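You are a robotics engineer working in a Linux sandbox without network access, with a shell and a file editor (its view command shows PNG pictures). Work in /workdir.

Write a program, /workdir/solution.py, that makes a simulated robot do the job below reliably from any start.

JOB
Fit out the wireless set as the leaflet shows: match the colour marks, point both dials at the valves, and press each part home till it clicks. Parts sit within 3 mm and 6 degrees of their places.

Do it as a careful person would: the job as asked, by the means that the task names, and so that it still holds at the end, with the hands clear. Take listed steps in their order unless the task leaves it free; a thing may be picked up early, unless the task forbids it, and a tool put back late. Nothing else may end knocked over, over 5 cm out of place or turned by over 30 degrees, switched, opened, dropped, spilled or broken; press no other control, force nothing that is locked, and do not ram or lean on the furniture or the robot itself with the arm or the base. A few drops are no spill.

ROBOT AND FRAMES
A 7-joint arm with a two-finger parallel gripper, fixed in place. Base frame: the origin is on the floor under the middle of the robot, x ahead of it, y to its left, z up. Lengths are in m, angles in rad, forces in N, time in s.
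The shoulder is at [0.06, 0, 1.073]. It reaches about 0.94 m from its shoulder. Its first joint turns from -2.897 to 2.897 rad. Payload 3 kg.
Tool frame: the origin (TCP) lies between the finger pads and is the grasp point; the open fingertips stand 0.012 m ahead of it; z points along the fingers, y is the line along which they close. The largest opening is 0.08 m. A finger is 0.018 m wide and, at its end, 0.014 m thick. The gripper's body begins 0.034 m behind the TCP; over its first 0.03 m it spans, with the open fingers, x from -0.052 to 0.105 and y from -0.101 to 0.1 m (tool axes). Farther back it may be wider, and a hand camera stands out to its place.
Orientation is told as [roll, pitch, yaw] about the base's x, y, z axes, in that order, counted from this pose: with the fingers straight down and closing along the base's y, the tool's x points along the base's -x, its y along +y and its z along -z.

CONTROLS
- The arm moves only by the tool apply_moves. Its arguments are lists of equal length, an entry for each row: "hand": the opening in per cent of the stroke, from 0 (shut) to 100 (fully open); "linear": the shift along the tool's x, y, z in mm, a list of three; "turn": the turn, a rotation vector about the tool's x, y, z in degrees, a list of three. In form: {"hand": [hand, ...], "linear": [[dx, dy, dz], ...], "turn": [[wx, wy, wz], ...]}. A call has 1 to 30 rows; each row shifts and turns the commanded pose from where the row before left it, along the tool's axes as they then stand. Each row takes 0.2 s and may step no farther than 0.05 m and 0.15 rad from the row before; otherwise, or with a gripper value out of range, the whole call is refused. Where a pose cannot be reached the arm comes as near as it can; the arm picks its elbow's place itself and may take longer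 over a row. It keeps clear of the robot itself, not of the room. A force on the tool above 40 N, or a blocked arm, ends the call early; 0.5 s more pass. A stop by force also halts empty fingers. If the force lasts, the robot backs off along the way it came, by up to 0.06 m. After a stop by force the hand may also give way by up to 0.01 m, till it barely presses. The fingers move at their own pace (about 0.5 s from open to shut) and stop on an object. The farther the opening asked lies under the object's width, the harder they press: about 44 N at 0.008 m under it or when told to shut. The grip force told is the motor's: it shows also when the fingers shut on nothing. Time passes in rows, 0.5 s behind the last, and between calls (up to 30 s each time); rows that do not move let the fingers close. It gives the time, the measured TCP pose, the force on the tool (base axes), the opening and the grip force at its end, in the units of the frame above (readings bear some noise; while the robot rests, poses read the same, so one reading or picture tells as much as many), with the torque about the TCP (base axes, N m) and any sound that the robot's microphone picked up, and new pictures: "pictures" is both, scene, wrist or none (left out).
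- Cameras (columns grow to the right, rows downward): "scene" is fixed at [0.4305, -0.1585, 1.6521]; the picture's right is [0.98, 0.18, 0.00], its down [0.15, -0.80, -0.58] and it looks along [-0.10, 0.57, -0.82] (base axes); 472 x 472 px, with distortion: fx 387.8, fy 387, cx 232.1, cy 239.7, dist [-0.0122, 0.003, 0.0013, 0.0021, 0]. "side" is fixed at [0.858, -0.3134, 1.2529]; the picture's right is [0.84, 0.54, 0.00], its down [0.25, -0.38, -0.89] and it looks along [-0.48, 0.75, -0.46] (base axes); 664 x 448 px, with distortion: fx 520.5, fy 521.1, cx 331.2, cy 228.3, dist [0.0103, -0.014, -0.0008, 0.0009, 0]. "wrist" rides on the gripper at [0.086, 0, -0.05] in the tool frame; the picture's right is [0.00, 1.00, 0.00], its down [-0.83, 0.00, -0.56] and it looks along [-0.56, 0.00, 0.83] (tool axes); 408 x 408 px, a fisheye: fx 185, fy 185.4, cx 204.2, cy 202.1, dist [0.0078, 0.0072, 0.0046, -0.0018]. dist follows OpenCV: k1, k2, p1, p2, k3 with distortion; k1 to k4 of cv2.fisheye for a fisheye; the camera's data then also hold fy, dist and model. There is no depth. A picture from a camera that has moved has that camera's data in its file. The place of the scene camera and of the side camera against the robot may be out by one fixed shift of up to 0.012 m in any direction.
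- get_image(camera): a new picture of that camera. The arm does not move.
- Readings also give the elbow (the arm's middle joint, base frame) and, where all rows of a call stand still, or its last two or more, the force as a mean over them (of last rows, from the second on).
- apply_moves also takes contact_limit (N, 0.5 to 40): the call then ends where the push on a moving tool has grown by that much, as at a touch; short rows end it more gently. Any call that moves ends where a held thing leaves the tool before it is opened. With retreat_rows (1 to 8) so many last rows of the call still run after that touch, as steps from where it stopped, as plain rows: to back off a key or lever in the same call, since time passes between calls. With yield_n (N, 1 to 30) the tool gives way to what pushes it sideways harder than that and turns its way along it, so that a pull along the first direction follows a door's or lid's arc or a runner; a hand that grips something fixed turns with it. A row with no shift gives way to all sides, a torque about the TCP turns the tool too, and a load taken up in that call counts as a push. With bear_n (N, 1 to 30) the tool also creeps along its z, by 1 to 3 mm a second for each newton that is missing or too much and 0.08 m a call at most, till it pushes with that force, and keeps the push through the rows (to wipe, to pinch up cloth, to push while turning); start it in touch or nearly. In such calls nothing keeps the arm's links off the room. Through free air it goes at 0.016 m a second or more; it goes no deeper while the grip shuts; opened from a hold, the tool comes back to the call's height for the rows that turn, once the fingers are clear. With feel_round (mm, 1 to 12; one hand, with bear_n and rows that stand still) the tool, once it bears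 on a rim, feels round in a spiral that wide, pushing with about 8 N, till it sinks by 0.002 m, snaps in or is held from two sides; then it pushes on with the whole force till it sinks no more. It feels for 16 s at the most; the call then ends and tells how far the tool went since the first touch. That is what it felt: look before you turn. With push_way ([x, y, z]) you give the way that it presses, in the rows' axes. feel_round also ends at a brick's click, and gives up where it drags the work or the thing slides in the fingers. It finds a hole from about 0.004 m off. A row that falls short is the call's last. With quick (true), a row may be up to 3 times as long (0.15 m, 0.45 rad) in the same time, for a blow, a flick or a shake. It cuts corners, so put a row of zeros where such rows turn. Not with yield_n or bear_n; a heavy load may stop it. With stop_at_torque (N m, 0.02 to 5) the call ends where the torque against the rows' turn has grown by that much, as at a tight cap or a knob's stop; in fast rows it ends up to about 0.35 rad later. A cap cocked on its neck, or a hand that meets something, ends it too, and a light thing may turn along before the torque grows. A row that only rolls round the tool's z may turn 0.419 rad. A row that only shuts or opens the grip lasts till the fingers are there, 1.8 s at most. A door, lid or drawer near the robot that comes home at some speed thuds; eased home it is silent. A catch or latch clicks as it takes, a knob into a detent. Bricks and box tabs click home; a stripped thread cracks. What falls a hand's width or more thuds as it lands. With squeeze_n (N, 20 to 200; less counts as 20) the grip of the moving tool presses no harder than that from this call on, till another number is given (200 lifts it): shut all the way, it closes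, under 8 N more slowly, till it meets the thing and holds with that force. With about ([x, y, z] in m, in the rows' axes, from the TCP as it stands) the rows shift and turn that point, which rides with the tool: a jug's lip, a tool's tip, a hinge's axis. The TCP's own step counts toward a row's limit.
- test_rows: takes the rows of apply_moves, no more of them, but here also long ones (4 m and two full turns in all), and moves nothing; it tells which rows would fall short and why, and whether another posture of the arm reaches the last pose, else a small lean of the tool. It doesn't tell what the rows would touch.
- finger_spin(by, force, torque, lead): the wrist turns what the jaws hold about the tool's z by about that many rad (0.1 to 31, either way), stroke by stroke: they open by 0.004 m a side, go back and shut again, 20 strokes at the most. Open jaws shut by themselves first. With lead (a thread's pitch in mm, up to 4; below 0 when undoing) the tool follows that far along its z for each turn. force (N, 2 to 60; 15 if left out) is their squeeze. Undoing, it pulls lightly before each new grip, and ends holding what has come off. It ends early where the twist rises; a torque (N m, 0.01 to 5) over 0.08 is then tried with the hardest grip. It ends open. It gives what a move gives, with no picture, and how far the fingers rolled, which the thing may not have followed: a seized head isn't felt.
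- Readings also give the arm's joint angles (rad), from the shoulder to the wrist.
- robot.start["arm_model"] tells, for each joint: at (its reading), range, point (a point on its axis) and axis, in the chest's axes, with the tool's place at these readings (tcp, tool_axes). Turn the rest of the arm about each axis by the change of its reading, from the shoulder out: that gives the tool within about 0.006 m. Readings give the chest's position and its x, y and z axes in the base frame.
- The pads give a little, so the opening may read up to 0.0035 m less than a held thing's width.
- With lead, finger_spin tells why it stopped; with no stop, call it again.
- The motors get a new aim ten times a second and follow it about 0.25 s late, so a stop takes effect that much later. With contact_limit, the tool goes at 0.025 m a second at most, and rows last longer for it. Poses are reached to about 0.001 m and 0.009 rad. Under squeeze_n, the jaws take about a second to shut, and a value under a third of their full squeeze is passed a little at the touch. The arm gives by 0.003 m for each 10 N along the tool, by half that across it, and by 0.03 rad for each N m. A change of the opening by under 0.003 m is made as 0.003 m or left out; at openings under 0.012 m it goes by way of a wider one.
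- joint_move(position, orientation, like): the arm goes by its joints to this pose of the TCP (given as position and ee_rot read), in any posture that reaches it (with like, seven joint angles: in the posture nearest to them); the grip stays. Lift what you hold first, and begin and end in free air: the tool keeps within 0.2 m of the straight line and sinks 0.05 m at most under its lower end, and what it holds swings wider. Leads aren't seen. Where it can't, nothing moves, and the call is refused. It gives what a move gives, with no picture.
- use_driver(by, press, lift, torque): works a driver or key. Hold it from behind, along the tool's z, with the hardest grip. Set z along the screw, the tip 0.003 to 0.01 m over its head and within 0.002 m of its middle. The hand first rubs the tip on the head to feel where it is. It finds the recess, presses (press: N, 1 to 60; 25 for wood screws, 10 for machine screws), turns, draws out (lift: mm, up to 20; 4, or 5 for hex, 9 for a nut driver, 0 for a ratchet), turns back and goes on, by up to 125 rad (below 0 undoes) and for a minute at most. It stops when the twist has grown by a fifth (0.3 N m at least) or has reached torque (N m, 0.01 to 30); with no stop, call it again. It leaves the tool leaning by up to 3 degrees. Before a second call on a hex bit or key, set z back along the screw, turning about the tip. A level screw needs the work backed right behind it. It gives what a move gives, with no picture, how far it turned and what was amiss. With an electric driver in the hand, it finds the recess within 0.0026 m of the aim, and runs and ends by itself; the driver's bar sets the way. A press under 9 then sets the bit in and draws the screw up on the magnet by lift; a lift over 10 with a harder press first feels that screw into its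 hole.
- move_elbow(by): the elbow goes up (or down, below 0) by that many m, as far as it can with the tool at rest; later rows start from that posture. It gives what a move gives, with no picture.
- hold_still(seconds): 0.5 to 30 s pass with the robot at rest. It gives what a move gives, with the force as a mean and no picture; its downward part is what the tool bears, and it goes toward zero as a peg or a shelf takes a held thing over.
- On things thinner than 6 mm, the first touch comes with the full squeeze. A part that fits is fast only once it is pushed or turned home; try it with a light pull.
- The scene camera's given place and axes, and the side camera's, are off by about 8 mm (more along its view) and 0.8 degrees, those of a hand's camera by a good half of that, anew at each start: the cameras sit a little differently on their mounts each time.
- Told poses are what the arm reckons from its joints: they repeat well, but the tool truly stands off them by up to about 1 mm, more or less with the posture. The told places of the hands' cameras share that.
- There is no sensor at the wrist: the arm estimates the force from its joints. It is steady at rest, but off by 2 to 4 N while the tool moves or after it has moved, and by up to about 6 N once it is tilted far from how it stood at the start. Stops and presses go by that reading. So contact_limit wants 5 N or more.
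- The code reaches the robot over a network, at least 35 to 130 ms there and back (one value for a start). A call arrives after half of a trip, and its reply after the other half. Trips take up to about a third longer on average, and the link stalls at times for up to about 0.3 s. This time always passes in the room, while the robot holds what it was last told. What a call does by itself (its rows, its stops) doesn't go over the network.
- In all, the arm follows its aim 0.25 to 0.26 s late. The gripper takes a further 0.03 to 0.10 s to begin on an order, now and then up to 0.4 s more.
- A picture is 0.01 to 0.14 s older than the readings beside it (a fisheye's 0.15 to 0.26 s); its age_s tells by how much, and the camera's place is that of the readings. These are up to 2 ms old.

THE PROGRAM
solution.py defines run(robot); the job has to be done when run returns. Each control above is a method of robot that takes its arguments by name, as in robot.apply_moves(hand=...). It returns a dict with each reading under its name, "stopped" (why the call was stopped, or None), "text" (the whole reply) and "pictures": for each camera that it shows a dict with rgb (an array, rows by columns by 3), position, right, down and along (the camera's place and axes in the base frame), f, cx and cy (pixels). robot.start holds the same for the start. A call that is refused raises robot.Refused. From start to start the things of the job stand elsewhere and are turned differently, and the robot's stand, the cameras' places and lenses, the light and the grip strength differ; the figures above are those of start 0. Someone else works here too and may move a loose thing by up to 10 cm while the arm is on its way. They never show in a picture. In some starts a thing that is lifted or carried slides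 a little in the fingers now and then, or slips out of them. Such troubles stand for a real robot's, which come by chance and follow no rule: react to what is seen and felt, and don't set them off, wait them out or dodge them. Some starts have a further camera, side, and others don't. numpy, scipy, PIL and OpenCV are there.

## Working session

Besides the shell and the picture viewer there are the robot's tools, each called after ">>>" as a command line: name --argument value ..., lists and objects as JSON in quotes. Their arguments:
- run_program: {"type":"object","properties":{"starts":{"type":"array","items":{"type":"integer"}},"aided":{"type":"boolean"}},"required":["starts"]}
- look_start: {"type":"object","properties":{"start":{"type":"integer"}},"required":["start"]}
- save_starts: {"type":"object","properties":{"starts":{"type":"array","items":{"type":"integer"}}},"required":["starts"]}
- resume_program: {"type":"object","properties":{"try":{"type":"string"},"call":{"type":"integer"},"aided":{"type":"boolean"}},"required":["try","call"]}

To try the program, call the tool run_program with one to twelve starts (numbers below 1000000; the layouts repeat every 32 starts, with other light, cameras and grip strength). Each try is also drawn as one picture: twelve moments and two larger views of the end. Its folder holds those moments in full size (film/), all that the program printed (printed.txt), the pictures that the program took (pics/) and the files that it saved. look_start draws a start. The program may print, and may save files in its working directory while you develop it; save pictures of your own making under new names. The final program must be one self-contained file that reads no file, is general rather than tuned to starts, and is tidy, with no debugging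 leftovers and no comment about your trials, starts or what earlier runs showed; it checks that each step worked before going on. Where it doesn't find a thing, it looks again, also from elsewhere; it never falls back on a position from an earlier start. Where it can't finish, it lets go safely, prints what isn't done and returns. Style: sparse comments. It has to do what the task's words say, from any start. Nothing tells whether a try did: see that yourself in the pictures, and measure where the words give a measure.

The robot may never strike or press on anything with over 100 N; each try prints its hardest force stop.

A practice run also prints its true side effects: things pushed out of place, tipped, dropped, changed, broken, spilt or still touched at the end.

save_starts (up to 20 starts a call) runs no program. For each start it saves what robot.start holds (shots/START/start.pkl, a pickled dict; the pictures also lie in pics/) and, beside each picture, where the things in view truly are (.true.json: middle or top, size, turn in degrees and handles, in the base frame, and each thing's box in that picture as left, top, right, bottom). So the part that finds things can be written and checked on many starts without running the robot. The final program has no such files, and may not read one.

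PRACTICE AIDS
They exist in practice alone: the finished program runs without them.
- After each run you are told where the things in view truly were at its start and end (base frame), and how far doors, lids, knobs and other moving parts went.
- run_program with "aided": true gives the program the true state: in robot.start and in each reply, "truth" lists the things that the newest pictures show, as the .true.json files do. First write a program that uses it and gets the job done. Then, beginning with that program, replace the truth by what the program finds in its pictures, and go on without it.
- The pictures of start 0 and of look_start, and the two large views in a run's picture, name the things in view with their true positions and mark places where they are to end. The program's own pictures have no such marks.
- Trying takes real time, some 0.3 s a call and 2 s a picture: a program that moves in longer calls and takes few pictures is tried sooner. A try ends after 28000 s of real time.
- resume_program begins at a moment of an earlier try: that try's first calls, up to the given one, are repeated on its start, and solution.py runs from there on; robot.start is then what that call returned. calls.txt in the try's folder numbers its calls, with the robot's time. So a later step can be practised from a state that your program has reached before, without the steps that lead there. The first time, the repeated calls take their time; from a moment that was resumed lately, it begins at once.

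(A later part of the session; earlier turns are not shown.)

```bash
cd /workdir; cat src/g_plan.py
```

```text
# ---------------------------------------------------------------- the hand and its grasps

def hull_points(shape, step):
    """Points over the boxes of a shape, their edges and corners included."""
    points = []
    for centre, half, _ in shape.boxes:
        ticks = [np.linspace(-1, 1, int(2 * h / (step * MM)) + 2) for h in half]
        grid = np.stack(np.meshgrid(*ticks), -1).reshape(-1, 3)
        points.append(centre + half * grid[np.abs(grid).max(1) == 1])
    return np.vstack(points)


def body_points():
    body = palm_shape().box("black", (-41.5, 0, -64), (23, 33, 38))
    body.box("white", (0, -55, -131), (70, 66, 38))
    camera = Pose(np.array([92.7, 0, -67.5]) * MM, rot(EY * -34 * DEG))
    stalk = np.linspace((30, 0, -95), (88, 0, -70), 10)[:, None] + 6 * np.vstack([np.eye(3), -np.eye(3)])
    wrist = round_shape("white", [(45, -230), (45, -112)])
    return np.vstack([hull_points(body, 11), stalk.reshape(-1, 3) * MM, wrist.skin(14)[0],
                      camera(hull_points(Shape().box("black", (0, 0, 0), (25, 25, 25)), 7))])


BODY, FINGERS = body_points(), hull_points(finger_shape(0.002), 6)


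def finger_points(opening):
    return FINGERS + np.sign(FINGERS) * EY * (np.asarray(opening)[..., None, None] / 2 - MM)


class Grasps(namedtuple("Grasps", "tool width cost")):
    """Tool poses in a part's frame, with the part's width there and what each costs."""

    def best(self, cost, count):
        order = np.argsort(cost)[:count]
        order = order[np.isfinite(cost[order])]
        return Grasps(self.tool[order], self.width[order], cost[order])


@lru_cache(None)
def fitting_grasps(kind):
    """Ways to hold a kind while it is pushed in; its symmetries give the others."""
    ways = []

    def add(x, z, width, cost, tilt, yaw=0, roll=0):
        tool = Pose(np.array([x, 0, z]) * MM, lean(yaw, tilt)).turned(rot(EX * roll * DEG), np.zeros(3))
        ways.append((tool.shifted(KINDS[kind].middle * (kind in COILS)), width * MM,
                     cost + abs(tilt) / 60 + abs(roll) / 20))

    def tip(tilt):
        return 12 * np.cos(tilt * DEG) + 9 * abs(np.sin(tilt * DEG))

    if kind == "knob":
        for tilt in range(-70, 71, 10):
            add(0, max(6 + tip(tilt), 11), 22, 0, tilt)
    elif kind == "dial":
        for yaw, tilt in product(range(0, 360, 15), range(-60, 61, 15)):
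            add(0, 8.5 + tip(tilt), 32, 0, tilt, yaw)
    elif kind in VALVES:
        for tilt, back in product(range(-65, 66, 5), (2.5, 6)):
            add(back * np.sin(tilt * DEG), 60 + back * np.cos(tilt * DEG), 40, back / 12, tilt)
    else:
        width = 2 * COILS[kind] if kind in COILS else 34
        heights = (4, 7) if kind in COILS else (17, 21) if kind == "link" else (20, 24)
        rolls = (0, -12, 12, -24, 24) if kind in COILS else (0,)
        tilts = (0, 15, 30, 35, 38, 41, 45, 50, 55, 60, 68)
        for z, tilt, side, roll in product(heights, tilts, (-1, 1), rolls):
            x = np.interp(tilt, (0, 35, 60, 90), (0, 8.5, 8.5, 6))
            drop = np.interp(tilt, (45, 90), (0, 4))
            add(side * x, z - drop, width, (z > heights[0]) * 0.3, side * tilt, roll=roll)
    tools, widths, costs = zip(*ways)
    return Grasps(stack(tools), np.array(widths), np.array(costs))


def symmetries(kind):
    return spins(1 if kind == "dial" else 24 if kind == "knob" or kind in VALVES else 2)


def table_rests(kind):
    """The poses in which a kind rests on the table, with its centre over the origin."""
    for rest in KINDS[kind].rests[kind in PLUGS:2 if kind in VALVES else 3]:
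        height = rest.height - rest.R[2] @ KINDS[kind].middle if rest.height else 0
        yield Pose(np.r_[-rest.R[:2] @ centre_of(kind), height], rest.R)


def usable(kind, grasps, rest, count):
    """The best of the grasps with which the hand clears the table at a rest."""
    tools = (rest @ symmetries(kind))[:, None] @ grasps.tool
    level = (np.abs(tools.R[..., 2, 1]) < 0.1) & (tools.R[..., 2, 2] < -0.3)
    low = np.where(level, (tools.R[..., 2, :] @ BODY.T).min(2) + tools.p[..., 2], 0).max(0)
    return grasps.best(np.where(low > 2 * MM, grasps.cost, np.inf), count)


@lru_cache(None)
def centre_of(kind):
    points, _, _, areas = SHAPES[kind].skin(2.5)
    return EZ * np.average(points[:, 2], weights=areas)


def levelled(kind, pose):
    """The same pose with a round part's y axis laid level."""
    z = pose.R[:, 2]
    if len(symmetries(kind).p) < 3 or abs(z[2]) > 0.98:
        return pose
    y = unit(np.cross(z, EZ))
    return Pose(pose.p, np.c_[np.cross(y, z), y, z])


def pinches(kind, pose):
    """Any firm ways to lift a part as it lies."""
    points, normals, _, _ = SHAPES[kind].skin(2.5)
    centre, side = centre_of(kind), pose.R[:, 1 if abs(pose.R[2, 1]) < 0.7 else 0]
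    yaw, tilt, roll = combinations(range(0, 180, 15), (-40, -30, -20, -10, 0, 10, 20, 30, 40),
                                   (0, -8, 8, -16, 16, -24, 24))
    along, back = combinations((0, -7, 7) + (-16, 16, -30, 30) * (kind in VALVES), (3, 7, 11, 15)) * MM
    axes = pose.R.T @ lean(yaw + np.arctan2(side[1], side[0]) / DEG + 90, tilt, roll)
    ways = []
    for R, cost in zip(axes, np.abs(tilt) / 60 + np.abs(roll) / 12):
        local, facing = (points - centre) @ R, normals @ R[:, 1]
        x, z = np.abs(local[:, 0] - along[:, None]), local[:, 2] + back[:, None]
        pad, swept = (x < 7 * MM) & (z > -6 * MM) & (z < 10 * MM), (x < 13 * MM) & (z < 14 * MM)
        spots, skew, span = [], 0.0, 0.0
        for sign in (-1, 1):
            out = np.where(pad, sign * local[:, 1], -1)
            touch = out > out.max(1, keepdims=True) - 0.5 * MM
            touch = touch / touch.sum(1, keepdims=True)
            spots.append(touch @ local)
            skew = np.maximum(skew, np.arccos(np.clip(sign * touch @ facing, -1, 1)))
            span = np.maximum(span, np.where(swept, sign * local[:, 1], -1).max(1) - out.max(1))
        across = spots[1] - spots[0]
        skew = np.maximum(skew, np.arccos(unit(across)[:, 1])) / DEG
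        for i in np.flatnonzero((skew < 24) & (span < 3 * MM) & (across[:, 1] > 0.012)
                                & ~((x < 0.024) & (z < -0.031)).any(1)):
            tool = Pose(centre + R @ [along[i], (spots[0] + spots[1])[i, 1] / 2, -back[i]], R)
            total = cost + (skew[i] / 14) ** 2 + abs(along[i]) / 0.015 + back[i] / 0.012
            ways += [(tool @ spin, across[i, 1] + 2 * span[i], total) for spin in spins(2)]
    tools, widths, costs = zip(*ways)
    return Grasps(stack(tools), np.array(widths), np.array(costs))


# ---------------------------------------------------------------- planning

class Room:
    """What the hand has to keep clear of, and what a pose of the tool costs."""

    MARGINS = np.array([0, 2, 4, 8, 14, 24]) * MM
    PENALTIES = np.array([np.inf, 7, 3, 1.2, 0.5, 0.15, 0])
    GAPS = {0.018: 0, 0.011: 0.5, 0.007: 2}

    def __init__(self, terrain, things, kinematics, failures=()):
        self.terrain, self.kinematics, self.failures = terrain, kinematics, failures
        self.cell = terrain.CELL / 2
        self.onto = terrain.frame.inv().shifted(np.r_[self.cell - terrain.CORNER, 0])
        self.height = np.kron(terrain.floor(), np.ones((2, 2))).astype(np.float32)
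        for shape, pose in things:
            points = (self.onto @ pose)(shape.skin(1.5)[0])
            np.maximum.at(self.height.ravel(), self.cells(points), points[:, 2])
        grown = [cv2.dilate(self.height, disc(round(margin / self.cell))) for margin in self.MARGINS]
        self.maps = [heights.ravel() + MM + margin / 4 for heights, margin in zip(grown, self.MARGINS)]

    def cells(self, points):
        rows, columns = self.height.shape
        i, j = ((points[..., axis] / self.cell).astype(np.int32) for axis in (0, 1))
        return np.clip(i, 0, rows - 1) * columns + np.clip(j, 0, columns - 1)

    def clearance(self, poses, points, graze=False):
        """How many of the MARGINS the points keep at each pose; with graze, not from the table."""
        kept = np.zeros(len(poses.p), int)
        for some in np.array_split(np.arange(len(kept)), len(kept) // 200 + 1):
            world = (self.onto @ poses[some])(points[some] if points.ndim > 2 else points)
            cells, z, left = self.cells(world), world[..., 2], np.arange(len(some))
            z = np.where(z > 1.5 * MM, np.maximum(z, 8 * MM), 0) if graze else z
            for heights in self.maps:
                left = left[(z[left] > heights[cells[left]]).all(1)]
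                kept[some[left]] += 1
        return kept

    def forearm(self, q):
        _, _, points, axes = self.kinematics.forward(q)
        wrist, back = points[:, 5], unit(points[:, 3] - points[:, 5])
        centres = [wrist + 0.1 * along * back + 0.05 * side * axes[:, 5]
                   for along, side in ((0, -1), (0, 1), (1, -1), (1, 1), (2, 0))]
        balls = np.stack(centres, 1)[:, :, None] + 0.062 * SIGHTS[:70:2]
        return self.clearance(Pose(np.zeros((len(q), 3))), balls.reshape(len(q), 175, 3))

    def costs(self, tools, widths, gaps=None):
        """The cost of each tool pose (inf where it cannot be taken) and the opening for it."""
        size, gaps = tools.p.shape[:-1], gaps or self.GAPS
        tools = Pose(tools.p.reshape(-1, 3), tools.R.reshape(-1, 3, 3))
        widths = np.broadcast_to(widths, size).ravel()
        cost, opening = np.full(len(widths), np.inf), widths.astype(float)
        free = np.flatnonzero((tools.R[:, 2, 2] < -0.3) & (np.abs(tools.R[:, 2, 1]) < 0.55))
        free = free[self.clearance(tools[free], BODY[::13]) > 0]
        for gap, penalty in gaps.items():
            some = free[(cost[free] > penalty) & (widths[free] + gap <= 0.08)]
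            kept = self.clearance(tools[some], finger_points(widths[some] + gap), graze=True)
            better = self.PENALTIES[kept] + penalty < cost[some]
            cost[some[better]] = self.PENALTIES[kept[better]] + penalty
            opening[some[better]] = widths[some[better]] + gap
        free = np.flatnonzero(np.isfinite(cost))
        cost[free] += self.PENALTIES[self.clearance(tools[free], BODY)]
        free = np.flatnonzero(np.isfinite(cost))
        if len(free):
            q, room = self.kinematics.solve(tools[free])
            cost[free] += (self.PENALTIES[self.forearm(q)] + 3 * np.abs(tools.R[free, 2, 1])
                           + np.interp(room, (0.02, 0.1, 0.25, 0.5), (4, 1.5, 0.4, 0), left=np.inf)
                           + np.interp(q[:, 5], (-0.3, 0, 0.2, 0.5), (1, 1.5, 0.5, 0)))
        for failed in self.failures:
            cost += 3 * (alike(tools, failed, 18) & (np.linalg.norm(tools.p - failed.p, axis=1) < 0.012))
        return cost.reshape(size), opening.reshape(size)

    def holds(self, grasps, poses, gaps=None):
        """Costs and openings of each grasp (columns) on a part at each pose (rows)."""
        return self.costs(poses[:, None] @ grasps.tool, grasps.width, gaps)

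    def placings(self, kind, seat):
        """The fitting grasps, with what they cost at a seat."""
        grasps = fitting_grasps(kind)
        cost = self.holds(grasps, seat @ symmetries(kind), SEAT_GAPS)[0].min(0)
        return grasps.best(grasps.cost + cost, 200)

    def open_spots(self, count):
        """Places on the table with the most room around them, within easy reach."""
        terrain = self.terrain
        free = (self.height[::2, ::2] < 5 * MM) & terrain.table
        room = cv2.distanceTransform(np.uint8(free), cv2.DIST_L2, 5) * terrain.CELL
        places = terrain.points(np.ones_like(free), 0).reshape(*free.shape, 3)
        reach = np.linalg.norm((places - self.kinematics.shoulder)[..., :2], axis=2)
        awkward = 0.2 * np.abs(reach - 0.54) + 0.04 * np.abs(terrain.places[..., 0])
        merit = np.where(room > 0.045, np.minimum(room, 0.085) - awkward, -np.inf)
        while count and np.isfinite(merit.max()):
            spot, count = places[np.unravel_index(merit.argmax(), merit.shape)], count - 1
            merit[np.linalg.norm(places - spot, axis=2) < 0.09] = -np.inf
            yield spot

    def passes(self, q, points):
        """How many of the MARGINS the arm keeps on the way through these postures."""
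        way = np.vstack([np.linspace(a, b, int(np.abs(a - b).max() / 0.04) + 2) for a, b in zip(q, q[1:])])
        tools = Pose(*self.kinematics.forward(way)[:2])
        return min(self.clearance(tools.shifted(-0.015 * EZ), points).min(), self.forearm(way).min())


SEAT_GAPS = {0.011: 0, 0.007: 0.5, 0.005: 1.5}

# The tool takes a part of this width at start and leaves it at end; a drag has no width.
Move = namedtuple("Move", "cost width start opening end release goal seated")
NO_MOVE = Move(np.inf, *[None] * 7)


def cheapest(moves):
    return min([NO_MOVE, *moves], key=lambda move: move.cost)


def plan_fitting(room, kind, pose, seat, placings):
    """From where a part lies to its seat, in one grasp."""
    starts, ends = pose @ symmetries(kind), seat @ symmetries(kind)
    picks, openings = room.holds(placings, starts)
    total = picks + placings.cost
    if not np.isfinite(total).any():
        return NO_MOVE
    i, way = np.unravel_index(total.argmin(), total.shape)
    tool = placings.tool[way]
    places, releases = room.costs(ends @ tool, placings.width[way], SEAT_GAPS)
    j = places.argmin()
    return Move(total[i, way], placings.width[way], starts[i] @ tool, openings[i, way],
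                ends[j] @ tool, releases[j], ends[j], True)


def varied(room, grasps, pose, count):
    """A few cheap grasps of a part at a pose that differ from each other."""
    cost = grasps.cost + room.holds(grasps, pose[None])[0][0]
    chosen, ranking = np.full(len(cost), np.inf), cost.copy()
    for _ in range(count):
        i = ranking.argmin()
        chosen[i], ranking[i] = cost[i], np.inf
        ranking += alike(grasps.tool, grasps.tool[i], 26)
    return grasps.best(chosen, count)


def plan_staging(room, kind, pose, lifts, placings=None):
    """From where a part lies to an open spot, so that it can be fitted from there."""
    moves = []
    for spot, rest in product(list(room.open_spots(3)), table_rests(kind)) if len(lifts.cost) else ():
        goals = Pose(spot, room.terrain.frame.R) @ spins(24) @ rest
        costs, releases = room.holds(lifts, goals.shifted(EZ * MM))
        costs += lifts.cost + angle(rest.R[2], pose.R[2]) + (kind in VALVES and rest.R[2, 2] > 0.5)
        some = np.flatnonzero(np.isfinite(costs.min(1)))
        if placings and len(some):
            then = usable(kind, placings, rest, 12)
            again = room.costs((goals[some, None] @ symmetries(kind))[:, :, None] @ then.tool, then.width)[0]
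            costs[some] += (again + then.cost).min((1, 2), initial=np.inf)[:, None]
        i, way = np.unravel_index(costs.argmin(), costs.shape)
        start, end = pose @ lifts.tool[way], goals[i] @ lifts.tool[way]
        opening = room.costs(start[None], lifts.width[way])[1][0]
        moves.append(Move(costs[i, way], lifts.width[way], start, opening, end, releases[i, way],
                          goals[i], False))
    return cheapest(moves)


def fingertips(places, edge=0.009):
    """Tool poses that set the shut fingertips on one of the places, and how awkward each is."""
    which, yaw, tilt = combinations(range(len(places)), range(0, 360, 15), (0, 10, 20, 30, 40, 48, -10, -20))
    R = lean(yaw, tilt)
    reach = 0.012 * R[:, :, 2] - edge * np.sign(tilt)[:, None] * R[:, :, 0]
    return Pose(places[which.astype(int)] - reach, R), np.abs(tilt) / 60 + 1.5 * which


def plan_drag(room, kind, pose, grasps):
    """Shut fingertips on top of a part slide it to where it can be lifted, or on the way there."""
    points = pose(SHAPES[kind].skin(3)[0])
    if points[:, 2].min() > room.terrain.frame.p[2] + 12 * MM or pose.R[2, 2] > 0.9 and kind in PLUGS + VALVES:
        return NO_MOVE
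    centre = pose(EZ * 0.016 if kind in COILS else KINDS[kind].middle)
    top = points[points[:, 2] > points[:, 2].max() - 1.5 * MM]
    nearest = top[np.linalg.norm(top - room.kinematics.shoulder, axis=1).argmin()]
    touches = np.array([np.r_[centre[:2], top[:, 2].max()], nearest + 3 * MM * unit(top.mean(0) - nearest)])
    hands, awkward = fingertips(touches[:1 + (kind in PLUGS)])

    def effort(tools):
        return room.costs(tools.shifted(-MM * EZ), 0, {0: 0})[0]

    starts = effort(hands) + awkward
    some = np.argsort(starts)[:24]
    hands, starts = hands[some], starts[some]

    headings = (0, 12, 168, 180, 192, 348) if kind in VALVES else range(0, 360, 15)
    heading, length = combinations(headings, (12, 24, 40, 60, 90, 130))
    heading = heading * DEG + np.arctan2(pose.R[1, 2], pose.R[0, 2])
    shifts = np.c_[np.cos(heading), np.sin(heading), 0 * heading] * length[:, None] * MM
    swept = room.onto(points + shifts[:, None, None] * np.linspace(0, 1, 14)[:, None, None])
    overlap = (np.maximum(swept[..., 2], 8 * MM) < room.maps[0][room.cells(swept)]).mean(2)
    fine = (np.diff(overlap) < 0.01).all(1) & (overlap[:, -1] == 0)
    shifts = shifts[fine & room.terrain.exposed()[room.terrain.cells(centre + shifts)]]
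    way = np.max([effort(hands.shifted(share * shifts[:, None])) for share in (0.33, 0.67, 1)], 0)
    way = 0.6 * np.maximum(way, starts) + 0.1 * (way + starts) + np.linalg.norm(shifts, axis=1)[:, None] / 0.08
    some = np.flatnonzero(np.isfinite(way.min(1)))
    if not len(some):
        return NO_MOVE
    grasps = grasps.best(np.where(np.arange(len(grasps.cost)) % 5 == 0, grasps.cost, np.inf), 150)
    lifted = (room.holds(grasps, pose.shifted(shifts[some]))[0] + grasps.cost).min(1, initial=np.inf)
    reach = np.linalg.norm((centre + shifts[some] - room.kinematics.shoulder)[:, :2], axis=1)
    total = way[some] + np.minimum(lifted, 18 + 80 * np.maximum(reach - 0.7, 0))[:, None]
    i, hand = np.unravel_index(total.argmin(), total.shape)
    shift = shifts[some[i]]
    return Move(total[i, hand], 0, hands[hand], 0, hands[hand].shifted(shift), 0, pose.shifted(shift), False)
```

```bash
cd /workdir; cat src/i_job.py
```

```text
# ---------------------------------------------------------------- the job

# Where the hand's camera looks from: its place over the set in mm, the tool's yaw and tilt.
ROUND_THE_SET = ((0, -150, 270, 0, 0), (60, -90, 230, 80, 20), (-60, -90, 230, -80, 20),
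                 (0, -70, 230, -170, 10), (0, -220, 190, 0, -25), (0, -70, 260, 0, 30))
OVER_THE_TABLE = ((0, -150, 270, 0, 0), (-250, -60, 290, 20, 5), (-330, -190, 280, 30, 0),
                  (-330, -340, 270, 30, 0), (-110, -350, 250, 0, 0), (0, -220, 200, 0, -25),
                  (110, -350, 250, 0, 0), (330, -340, 270, -30, 0), (330, -190, 280, -20, 0),
                  (270, -60, 280, -10, 5))
FROM_ELSEWHERE = ((480, -270, 280, -30, 0), (200, -220, 240, 0, 0), (190, -20, 270, 0, 20),
                  (0, 0, 270, 0, 25), (-190, -20, 270, 0, 20), (-200, -220, 240, 0, 0),
                  (-480, -300, 300, 30, 0))
OFFSETS = [np.zeros(3), *spins(6)(3 * MM * EY[None])[[0, 3, 1, 4, 2, 5], 0]]


def lifted(tool, by):
    """The tool drawn back upwards, square to the line along which its fingers close."""
    return tool.shifted(by * unit(EZ - tool.R[:, 1] * tool.R[2, 1]))


def matched(kind, pose, like):
    """Of the poses that look the same, the one nearest to another."""
    if kind == "knob" or kind in VALVES:
        return Pose(pose.p, turn_onto(like.R[:, 2], pose.R[:, 2]) @ like.R)
    return max(pose @ symmetries(kind), key=lambda twin: (twin.R * like.R).sum())


def fit_held(kind, pose, view):
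    """The pose of the part in the fingers, with the share of its edges that agree."""
    sight, closing = unit(pose(KINDS[kind].middle) - view.pose.p), view.tool.R[:, 1]
    across = unit(np.cross(closing, sight))
    prior = stiffness((1, 0.2, 0.2), (0.7, 1, 0.7), np.c_[across, closing, np.cross(across, closing)])
    return refine(SHAPES[kind], pose, [view], prior, (6, 4, 3, 2), pivot=pose.inv()(view.tool.p),
                  lenient=True)


class Job:
    def __init__(self, robot):
        self.robot, self.arm = robot, Arm(robot)
        self.kinematics = self.arm.kinematics
        self.bench = self.colour = self.held = None
        self.phantoms, self.troubles = [], 0

    # ------------------------------------------------------------ getting about

    def check(self, stopped):
        if self.held and self.arm.width < 8 * MM:
            raise Trouble(f"the {self.held.kind} slipped out of the hand")
        if stopped:
            raise Trouble(stopped)

    def tour(self, frame, stops):
        """Pictures from high above the table."""
        views = []
        for *place, yaw, tilt in stops:
            R = frame.R @ lean(90 + yaw, tilt)
            tool = Pose(frame(np.array(place) * MM) - R @ Arm.CAMERA, R)
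            inwards = unit((self.kinematics.shoulder - tool.p) * [1, 1, 0])
            tools = tool.shifted(np.arange(0, 0.3, 0.02)[:, None] * inwards)
            q, room = self.kinematics.solve(tools)
            for i in np.flatnonzero(room > 0.1)[:1]:
                self.arm.swing(tools[i], q[i])
                self.arm.follow(rest=1)
                views.append(self.arm.look())
        return views

    def travel(self, goal):
        """Up, across and down to a pose, clear of all that is known."""
        arm, room = self.arm, self.bench.room()
        points = np.vstack([BODY[::3], finger_points(arm.width)[::2]])
        if self.held:
            points = np.vstack([points, self.held.pose(self.held.shape.skin(7)[0])])
        ends, routes = stack([arm.aim, goal]), []
        low = ends(points)[..., 2].min(1) - self.bench.chassis.p[2]
        outwards = (ends.p - self.kinematics.shoulder) * [1, 1, 0]
        seeds = [arm.joints] * 2 + [self.kinematics.solve(goal[None])[0][0]] * 2
        for radius, height in product((1, 0.62, 0.5), (0.06, 0.11, 0.16, 0.21)):
            high = ends.shifted(np.maximum(height - low, 0)[:, None] * EZ)
            shrink = np.minimum(radius / np.linalg.norm(outwards, axis=1, keepdims=True) - 1, 0)
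            inner = high.shifted(shrink * outwards)
            way = stack([high[0], inner[0], inner[1], high[1]])
            q, slack = self.kinematics.solve(way, seeds)
            if slack[1:].min() > 0.01:
                routes.append((room.passes(q, points), way, q))
                if routes[-1][0] == len(room.MARGINS):
                    break
        kept, way, q = max(routes, key=lambda route: route[0], default=(0, None, None))
        if kept < len(room.MARGINS): note("travel", kept, len(routes)) #dev
        if kept < 2:
            self.bench.failures.append(goal)
            raise Trouble("no clear way")
        if way.p[0, 2] > arm.aim.p[2] + MM:
            self.check(arm.follow(way[0]))
        for i in (1, 2, 3):
            if i == 2 or np.linalg.norm(way.p[i] - way.p[i - 1]) > MM:
                arm.swing(way[i], q[i])
        self.check(arm.follow(goal, step=0.02, rest=1))

    def rise(self):
        """Straight up till the hand is above everything on the table."""
        tool = self.arm.aim
        low = tool(np.vstack([BODY, FINGERS]))[:, 2].min() - self.bench.chassis.p[2]
        if low < 0.16:
            self.arm.follow(lifted(tool, 0.02), lifted(tool, 0.02).shifted(max(0.14 - low, 0) * EZ))

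    def withdraw(self):
        """Takes the open hand high over the front of the table."""
        self.rise()
        self.arm.grip(0.08)
        self.travel(self.bench.chassis @ Pose((0, -0.24, 0.28), lean(90)))

    # ------------------------------------------------------------ looking

    def locate(self):
        """Finds the set, and with it how the hand's camera sits."""
        pictures = self.robot.start["pictures"]
        for attempt, table in enumerate((0.74, 0.74, 0.71, 0.77)):
            if attempt:
                pictures = {name: self.robot.get_image(camera=name)["pictures"][name] for name in pictures}
            views = [View(picture) for name, picture in pictures.items() if name == "scene" or attempt]
            near, _ = max((find_set(view, table, find_set(view, table)[0]) for view in views),
                          key=lambda found: found[1])
            chassis = calibrate(self.tour(near, ROUND_THE_SET), near)
            if chassis:
                self.bench = Bench(self.kinematics, chassis)
                return
        raise Trouble("the set was not found")

    def relocate(self, view):
        """Takes the set's pose anew from a picture of it from above."""
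        chassis, others = self.bench.chassis, self.bench.fixed()[2:]
        pose, share = refine(SET, chassis, [view], FLAT, others=others)
        if share < 0.45:
            pose, _ = find_set(view, chassis.p[2])
            pose, share = refine(SET, pose, [view], FLAT, (12, 8, 5, 3, 2, 1.5))
        note("relocate", share, (pose.p - chassis.p) / MM, rotvec(pose.R @ chassis.R.T) / DEG) #dev
        if share > 0.45 and np.abs(pose(0.1 * np.eye(3)) - chassis(0.1 * np.eye(3))).max() > 1.2 * MM:
            self.bench.chassis = pose

    def read(self, view, carve=False):
        terrain = self.bench.terrain
        colour = read_colours(view, terrain.frame, self.colour)
        self.colour = colour if self.colour is None else self.colour
        if carve:
            terrain.carve(view, self.bench.chassis)
        return view

    def survey(self):
        """Maps the table afresh and finds all parts that are not fitted yet."""
        bench, views, terrain = self.bench, [], Terrain(self.bench.terrain.frame)
        wanted = Counter(kind for kind, _ in bench.missing())
        for stops in OVER_THE_TABLE, FROM_ELSEWHERE:
            new = self.tour(terrain.frame, stops)
            if not views:
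                self.relocate(new[0])
            bench.terrain, bench.loose = terrain, []
            views += [self.read(view, carve=True) for view in new]
            terrain.outline()
            terrain.clear(PLINTH, bench.chassis, 6 * MM)
            search, where = Search(views, terrain, bench.fixed()), terrain.exposed()
            for kind in filter(wanted.get, KINDS):
                doubted = [place for other, place in self.phantoms if other == kind]
                bench.loose += [Part(kind, pose, merit)
                                for merit, pose in search.find(kind, wanted[kind], where, doubted)]
            if sum(part.merit > 0.45 for part in bench.loose) == sum(wanted.values()):
                break
        for part in bench.loose:
            terrain.clear(part.shape, part.pose, 0.012)
        dev_survey(self, views) #dev

    def search(self, views, part):
        near = [(shape, pose) for shape, pose in self.bench.things(part)
                if np.linalg.norm(pose(shape.skin(12)[0]) - part.middle, axis=1).min() < 0.2]
        return Search(views, self.bench.terrain, near)

    def close_views(self, place):
        """Pictures of a place from above, from two sides."""
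        side, yaw, tilt = combinations(range(7), range(0, 360, 30), (-20, 0, 20, 35))
        R, at, views = lean(yaw, tilt), side * np.pi / 3, []
        sights = unit(np.c_[np.cos(at), np.sin(at), 0 * at] * 0.6 * (side[:, None] > 0) + EZ)
        tools = Pose(place + 0.175 * sights - R @ Arm.CAMERA, R)
        seen = -np.einsum("ni,nij->nj", sights, R)
        costs = self.bench.room().costs(tools.shifted(-0.015 * EZ), 0.08, {0: 0})[0] + 0.7 * (side > 0)
        costs[(seen @ Arm.SIGHT < 0.78) | (seen[:, 0] < -0.6)] = np.inf
        for _ in range(2):
            i = (costs - (R * self.arm.aim.R).sum((1, 2)) / 4).argmin()
            if np.isfinite(costs[i]):
                self.travel(tools[i])
                self.arm.grip(0.08)
                views.append(self.read(self.arm.look(), carve=True))
                costs += 10 * np.maximum(sights @ sights[i] - 0.8, 0) ** 0.5
        return views

    def inspect(self, part):
        """Looks closely at a part, and around it if it is not there."""
        terrain, kind = self.bench.terrain, part.kind
        views = self.close_views(part.middle)
        if not views:
            part.inspected = True
            return
        search = self.search(views, part)
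        merit, pose = search.examine(kind, part.middle)
        if merit < 0.55:
            gap = np.linalg.norm(terrain.places - terrain.frame.inv()(part.middle)[:2], axis=2)
            found = self.search(views, part).find(kind, 1, (gap < 0.13) & terrain.table)
            merit, pose = max([(merit, pose), *found], key=lambda find: find[0])
        guesses = [pose] * bool(merit > 0.45) + [part.pose] * bool(merit < 0.55 < part.merit)
        share, pose = max((search.confirm(kind, guess, stiffness((2, 2, 0.15), (0.3, 0.3, 3)))
                           for guess in guesses), key=lambda fit: fit[0], default=(0, None))
        dev_seen("inspect", self, part, (merit, share), pose, views) #dev
        if share < 0.5:
            self.phantoms += [(kind, part.middle)] * bool(part.merit < 0.55)
            self.bench.loose.remove(part)
            raise Trouble(f"lost sight of a {kind}")
        moved = np.linalg.norm(pose(KINDS[kind].middle) - part.middle)
        part.pose, part.merit, part.inspected = levelled(kind, pose), max(merit, 0.6), moved < 0.04
        terrain.clear(part.shape, part.pose, 0.008)

    def recheck(self, part):
        """The part's pose as seen from just above it, if it still lies about where it did."""
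        view = self.read(self.arm.look())
        search = self.search([view], part)
        share, pose = search.confirm(part.kind, part.pose, stiffness((0.5, 0.5, 0.15), (0.3, 0.3, 1)))
        dev_seen("recheck", self, part, (share, share), pose, [view]) #dev
        if not part.inspected and part.kind == "dial" and not alike(search.pointer(pose, [0]), pose, 5):
            return None
        if share < (0.45 if part.inspected else 0.65):
            return None
        return matched(part.kind, pose, part.pose)

    # ------------------------------------------------------------ handling

    def approach(self, part, move):
        """Hovers over a part; returns the move as corrected by a last look, if it still holds."""
        self.arm.grip(move.opening)
        self.travel(lifted(move.start, 0.02).shifted(0.02 * EZ))
        pose = self.recheck(part)
        if pose is None:
            self.bench.failures += [move.start] * part.inspected
            self.inspect(part)
            return None
        start, part.pose = pose @ part.pose.inv() @ move.start, pose
        before, now = self.bench.room(part).costs(stack([move.start, start]), move.opening, {0: 0})[0]
        if not alike(start, move.start, 8) or now > before + 3:
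            part.pose = levelled(part.kind, pose)
            return None
        if not move.width:
            move = move._replace(end=start.shifted(move.end.p - move.start.p))
        self.check(self.arm.follow(lifted(start, 0.022)))
        return move._replace(start=start)

    def drag(self, part, move):
        arm = self.arm
        arm.follow(move.start.shifted(-0.006 * EZ), contact_limit=6)
        sunk = np.clip(arm.pose.p[2] - move.start.p[2], -4 * MM, 4 * MM) - 3 * MM
        arm.follow(move.start.shifted(sunk * EZ), step=0.002)
        note("drag", sunk / MM, arm.force) #dev
        arm.follow(move.end.shifted(sunk * EZ), step=0.005, rest=1, contact_limit=16)
        note("dragged", (arm.pose.p - move.end.p) / MM, arm.force) #dev
        part.pose = part.pose.shifted((arm.pose.p - move.start.p) * [1, 1, 0])
        arm.follow(arm.aim.shifted(0.03 * EZ))

    def pick(self, part, move):
        """Takes a part and lifts it; returns whether it is in the hand."""
        arm = self.arm
        arm.settle(move.start, contact_limit=8)
        error = move.start.inv()(arm.pose.p)
        if np.linalg.norm(error) < 2.5 * MM:
            arm.grip(0)
            note("gripped", arm.width / MM, move.width / MM, error / MM, arm.force) #dev
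        if arm.opening or not -6 * MM < arm.width - move.width < 2.5 * MM:
            note("missed", error / MM, arm.force) #dev
            self.bench.failures.append(move.start)
            arm.grip(move.opening)
            arm.follow(lifted(move.start, 0.025))
            return False
        self.bench.loose.remove(part)
        self.held, part.pose = part, (move.start.inv() @ part.pose).shifted(-error * [1, 0, 1])
        dev_held("closed", self) #dev
        self.check(arm.follow(lifted(arm.aim, 0.03), step=0.015))
        return True

    def let_go(self, opening, pose):
        """Opens the hand and lifts it off the part, which is left at a pose."""
        part, self.held = self.held, None
        part.pose = pose
        self.bench.loose.append(part)
        self.arm.grip(opening)
        self.arm.follow(lifted(self.arm.aim, 0.025), step=0.01)

    def put_down(self, move):
        self.travel(move.end.shifted(0.02 * EZ))
        self.arm.follow(move.end, contact_limit=6, rest=1)
        note("put", (self.arm.pose.p - move.end.p) / MM, self.arm.force) #dev
        self.let_go(move.release, move.goal)

    def put_aside(self):
        """Lays what the hand holds on an open spot."""
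        part, room = self.held, self.bench.room()
        grasp = Grasps(part.pose.inv()[None], np.array([self.arm.width + 2 * MM]), np.zeros(1))
        move = plan_staging(room, part.kind, self.arm.pose @ part.pose, grasp)
        if np.isinf(move.cost):
            R = self.bench.chassis.R @ lean(90)
            points = np.vstack([FINGERS, part.pose(part.shape.skin(3)[0])])
            end = Pose(next(room.open_spots(1)) - (points @ R[2]).min() * EZ, R)
            move = Move(0, 0, None, 0, end, 0.08, end @ part.pose, False)
        self.put_down(move)

    def align(self, move):
        """From a picture over the seat: the tool's pose with the held part home."""
        arm, part, bench = self.arm, self.held, self.bench
        view = arm.look()
        pose, share = fit_held(part.kind, arm.pose @ part.pose, view)
        others = bench.fixed()[2:] + [(part.shape, pose)]
        near, seen = refine(SET, bench.chassis, [view], stiffness((0.4, 0.4, 0.2), (0.02, 0.02, 0.2)),
                            others=others, pivot=bench.chassis.inv()(move.goal.p))
        dev_align(self, view, pose, share, near, seen, move) #dev
        if share > 0.4:
            part.pose = arm.pose.inv() @ pose
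        seat = near @ bench.chassis.inv() @ move.goal if seen > 0.3 else move.goal
        seat = matched(part.kind, seat, pose)
        goal = seat @ part.pose.inv()
        if np.isinf(bench.room().costs(goal[None], move.release, {0: 0})[0][0]):
            goal = Pose(seat.p - move.end.R @ part.pose.p, move.end.R)
        return goal, seat

    def insert(self, move):
        """Feels the held part into its socket, presses it and lets go; returns whether it went in."""
        arm = self.arm
        rim = 9.5 * MM if self.held.kind in ("knob", "dial") else 12.5 * MM
        self.travel(move.end.shifted((rim + 0.012) * EZ))
        goal, seat = self.align(move)
        arm.clicked = False
        for offset in OFFSETS:
            over = goal.shifted(self.bench.chassis.R @ offset + (rim + 3.5 * MM) * EZ)
            self.check(arm.settle(over, 0.8 * MM, step=0.005))
            arm.follow(arm.aim.shifted(-0.01 * EZ), step=0.0025)
            note("try", offset / MM, (arm.pose.p[2] - goal.p[2]) / MM, arm.force) #dev
            if arm.clicked or arm.pose.p[2] - goal.p[2] < rim - 3 * MM:
                arm.press(27, goal.p[2] - 2.5 * MM)
                if arm.clicked or arm.pose.p[2] - goal.p[2] < 5.5 * MM:
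                    self.let_go(move.release, seat)
                    return True
            self.check(arm.follow(arm.aim.shifted((over.p[2] - arm.aim.p[2]) * EZ), step=0.005))
        return False

    def press_home(self, part):
        """Presses on top of a part with shut fingertips, till it clicks."""
        arm = self.arm
        top = part.pose.p + EZ * part.shape.skin(1.5)[0][:, 2].max()
        hands, awkward = fingertips(top[None], 0 if part.kind in VALVES else 0.009)
        costs = self.bench.room().costs(hands.shifted(5 * MM * EZ), 0, {0: 0})[0] + 6 * awkward
        if np.isinf(costs.min()):
            return
        hand = hands[costs.argmin()]
        arm.follow(arm.aim.shifted(0.03 * EZ))
        arm.grip(0)
        self.travel(hand.shifted(0.025 * EZ))
        arm.settle(hand.shifted(0.014 * EZ))
        arm.follow(arm.aim.shifted(-0.017 * EZ), contact_limit=7)
        arm.press(37, hand.p[2] - 3 * MM)
        note("pressed", arm.clicked, (arm.pose.p - hand.p) / MM) #dev
        arm.follow(arm.aim.shifted(0.03 * EZ))

    # ------------------------------------------------------------ the steps

    def fit(self, part, move):
        """Takes the held part to its seat; returns whether it clicked home there."""
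        if not self.insert(move):
            note("NOSOCKET") #dev
            self.bench.failures.append(move.end)
            self.rise()
            self.put_aside()
            return False
        if not self.arm.clicked:
            self.press_home(part)
        return self.arm.clicked

    def advance(self, kind, seat):
        """Takes one step towards filling a seat: a look, a drag, a move or the fitting itself."""
        bench = self.bench
        move, part = bench.plan(kind, seat)
        dev_plan(self, kind, seat, move, part) #dev
        if np.isinf(move.cost):
            unsure = [other for other in bench.loose if other.kind == kind and not other.inspected]
            if not unsure:
                raise Trouble(f"no way to get at a {kind}")
            return self.inspect(unsure[0])
        if not part.inspected and (part.merit < 0.6 or move.cost > 7 or move.seated and kind in COILS):
            return self.inspect(part)
        move = self.approach(part, move)
        if not move:
            return None
        part.moves, part.inspected = part.moves + 1, False
        if not move.width:
            self.drag(part, move)
        elif self.pick(part, move):
            if not move.seated:
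                return self.put_down(move)
            if self.fit(part, move):
                bench.loose.remove(part)
                return bench.fitted.append((kind, seat))
        return self.inspect(part)

    def free_hand(self):
        self.rise()
        if self.held and self.arm.width > 8 * MM:
            self.put_aside()
        self.held = None
        self.withdraw()

    def fill(self, kind, seat):
        """Works on one seat till it is filled, or till too much has gone wrong."""
        enough = self.troubles + 4
        for _ in range(25):
            if (kind, seat) in self.bench.fitted or self.troubles >= enough:
                return
            try:
                if self.bench.stale:
                    self.free_hand()
                    self.survey()
                    self.bench.stale = False
                self.advance(kind, seat)
            except (Trouble, self.robot.Refused) as trouble:
                print(f"{kind}: {trouble}")
                dev_trouble(self, trouble) #dev
                self.troubles, self.bench.stale = self.troubles + 1, True

    def work(self):
        self.locate()
        self.survey()
        dev_stop(self) #dev
        for step in STEPS:
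            for kind, seat in self.bench.order(step):
                self.fill(kind, seat)
        for kind, seat in self.bench.missing():
            self.fill(kind, seat)

    def finish(self):
        """Leaves the hand empty and clear, and tells what is not done."""
        for _ in range(3 if self.bench else 0):
            try:
                self.free_hand()
                break
            except (Trouble, self.robot.Refused) as trouble:
                print(f"While clearing the hand: {trouble}")
        dev_review(self) #dev
        missing = self.bench.missing() if self.bench else sum(STEPS, [])
        for kind, seat in missing:
            print(f"Not done: the {kind} at {seat.p[0] / MM:+.0f} mm from the set's middle.")
        if not missing:
            print("All parts clicked home.")


def run(robot):
    dev_begin(robot) #dev
    job = Job(robot)
    try:
        job.work()
    except (Trouble, robot.Refused) as trouble:
        print(f"Stopped: {trouble}")
    finally:
        job.finish()
```

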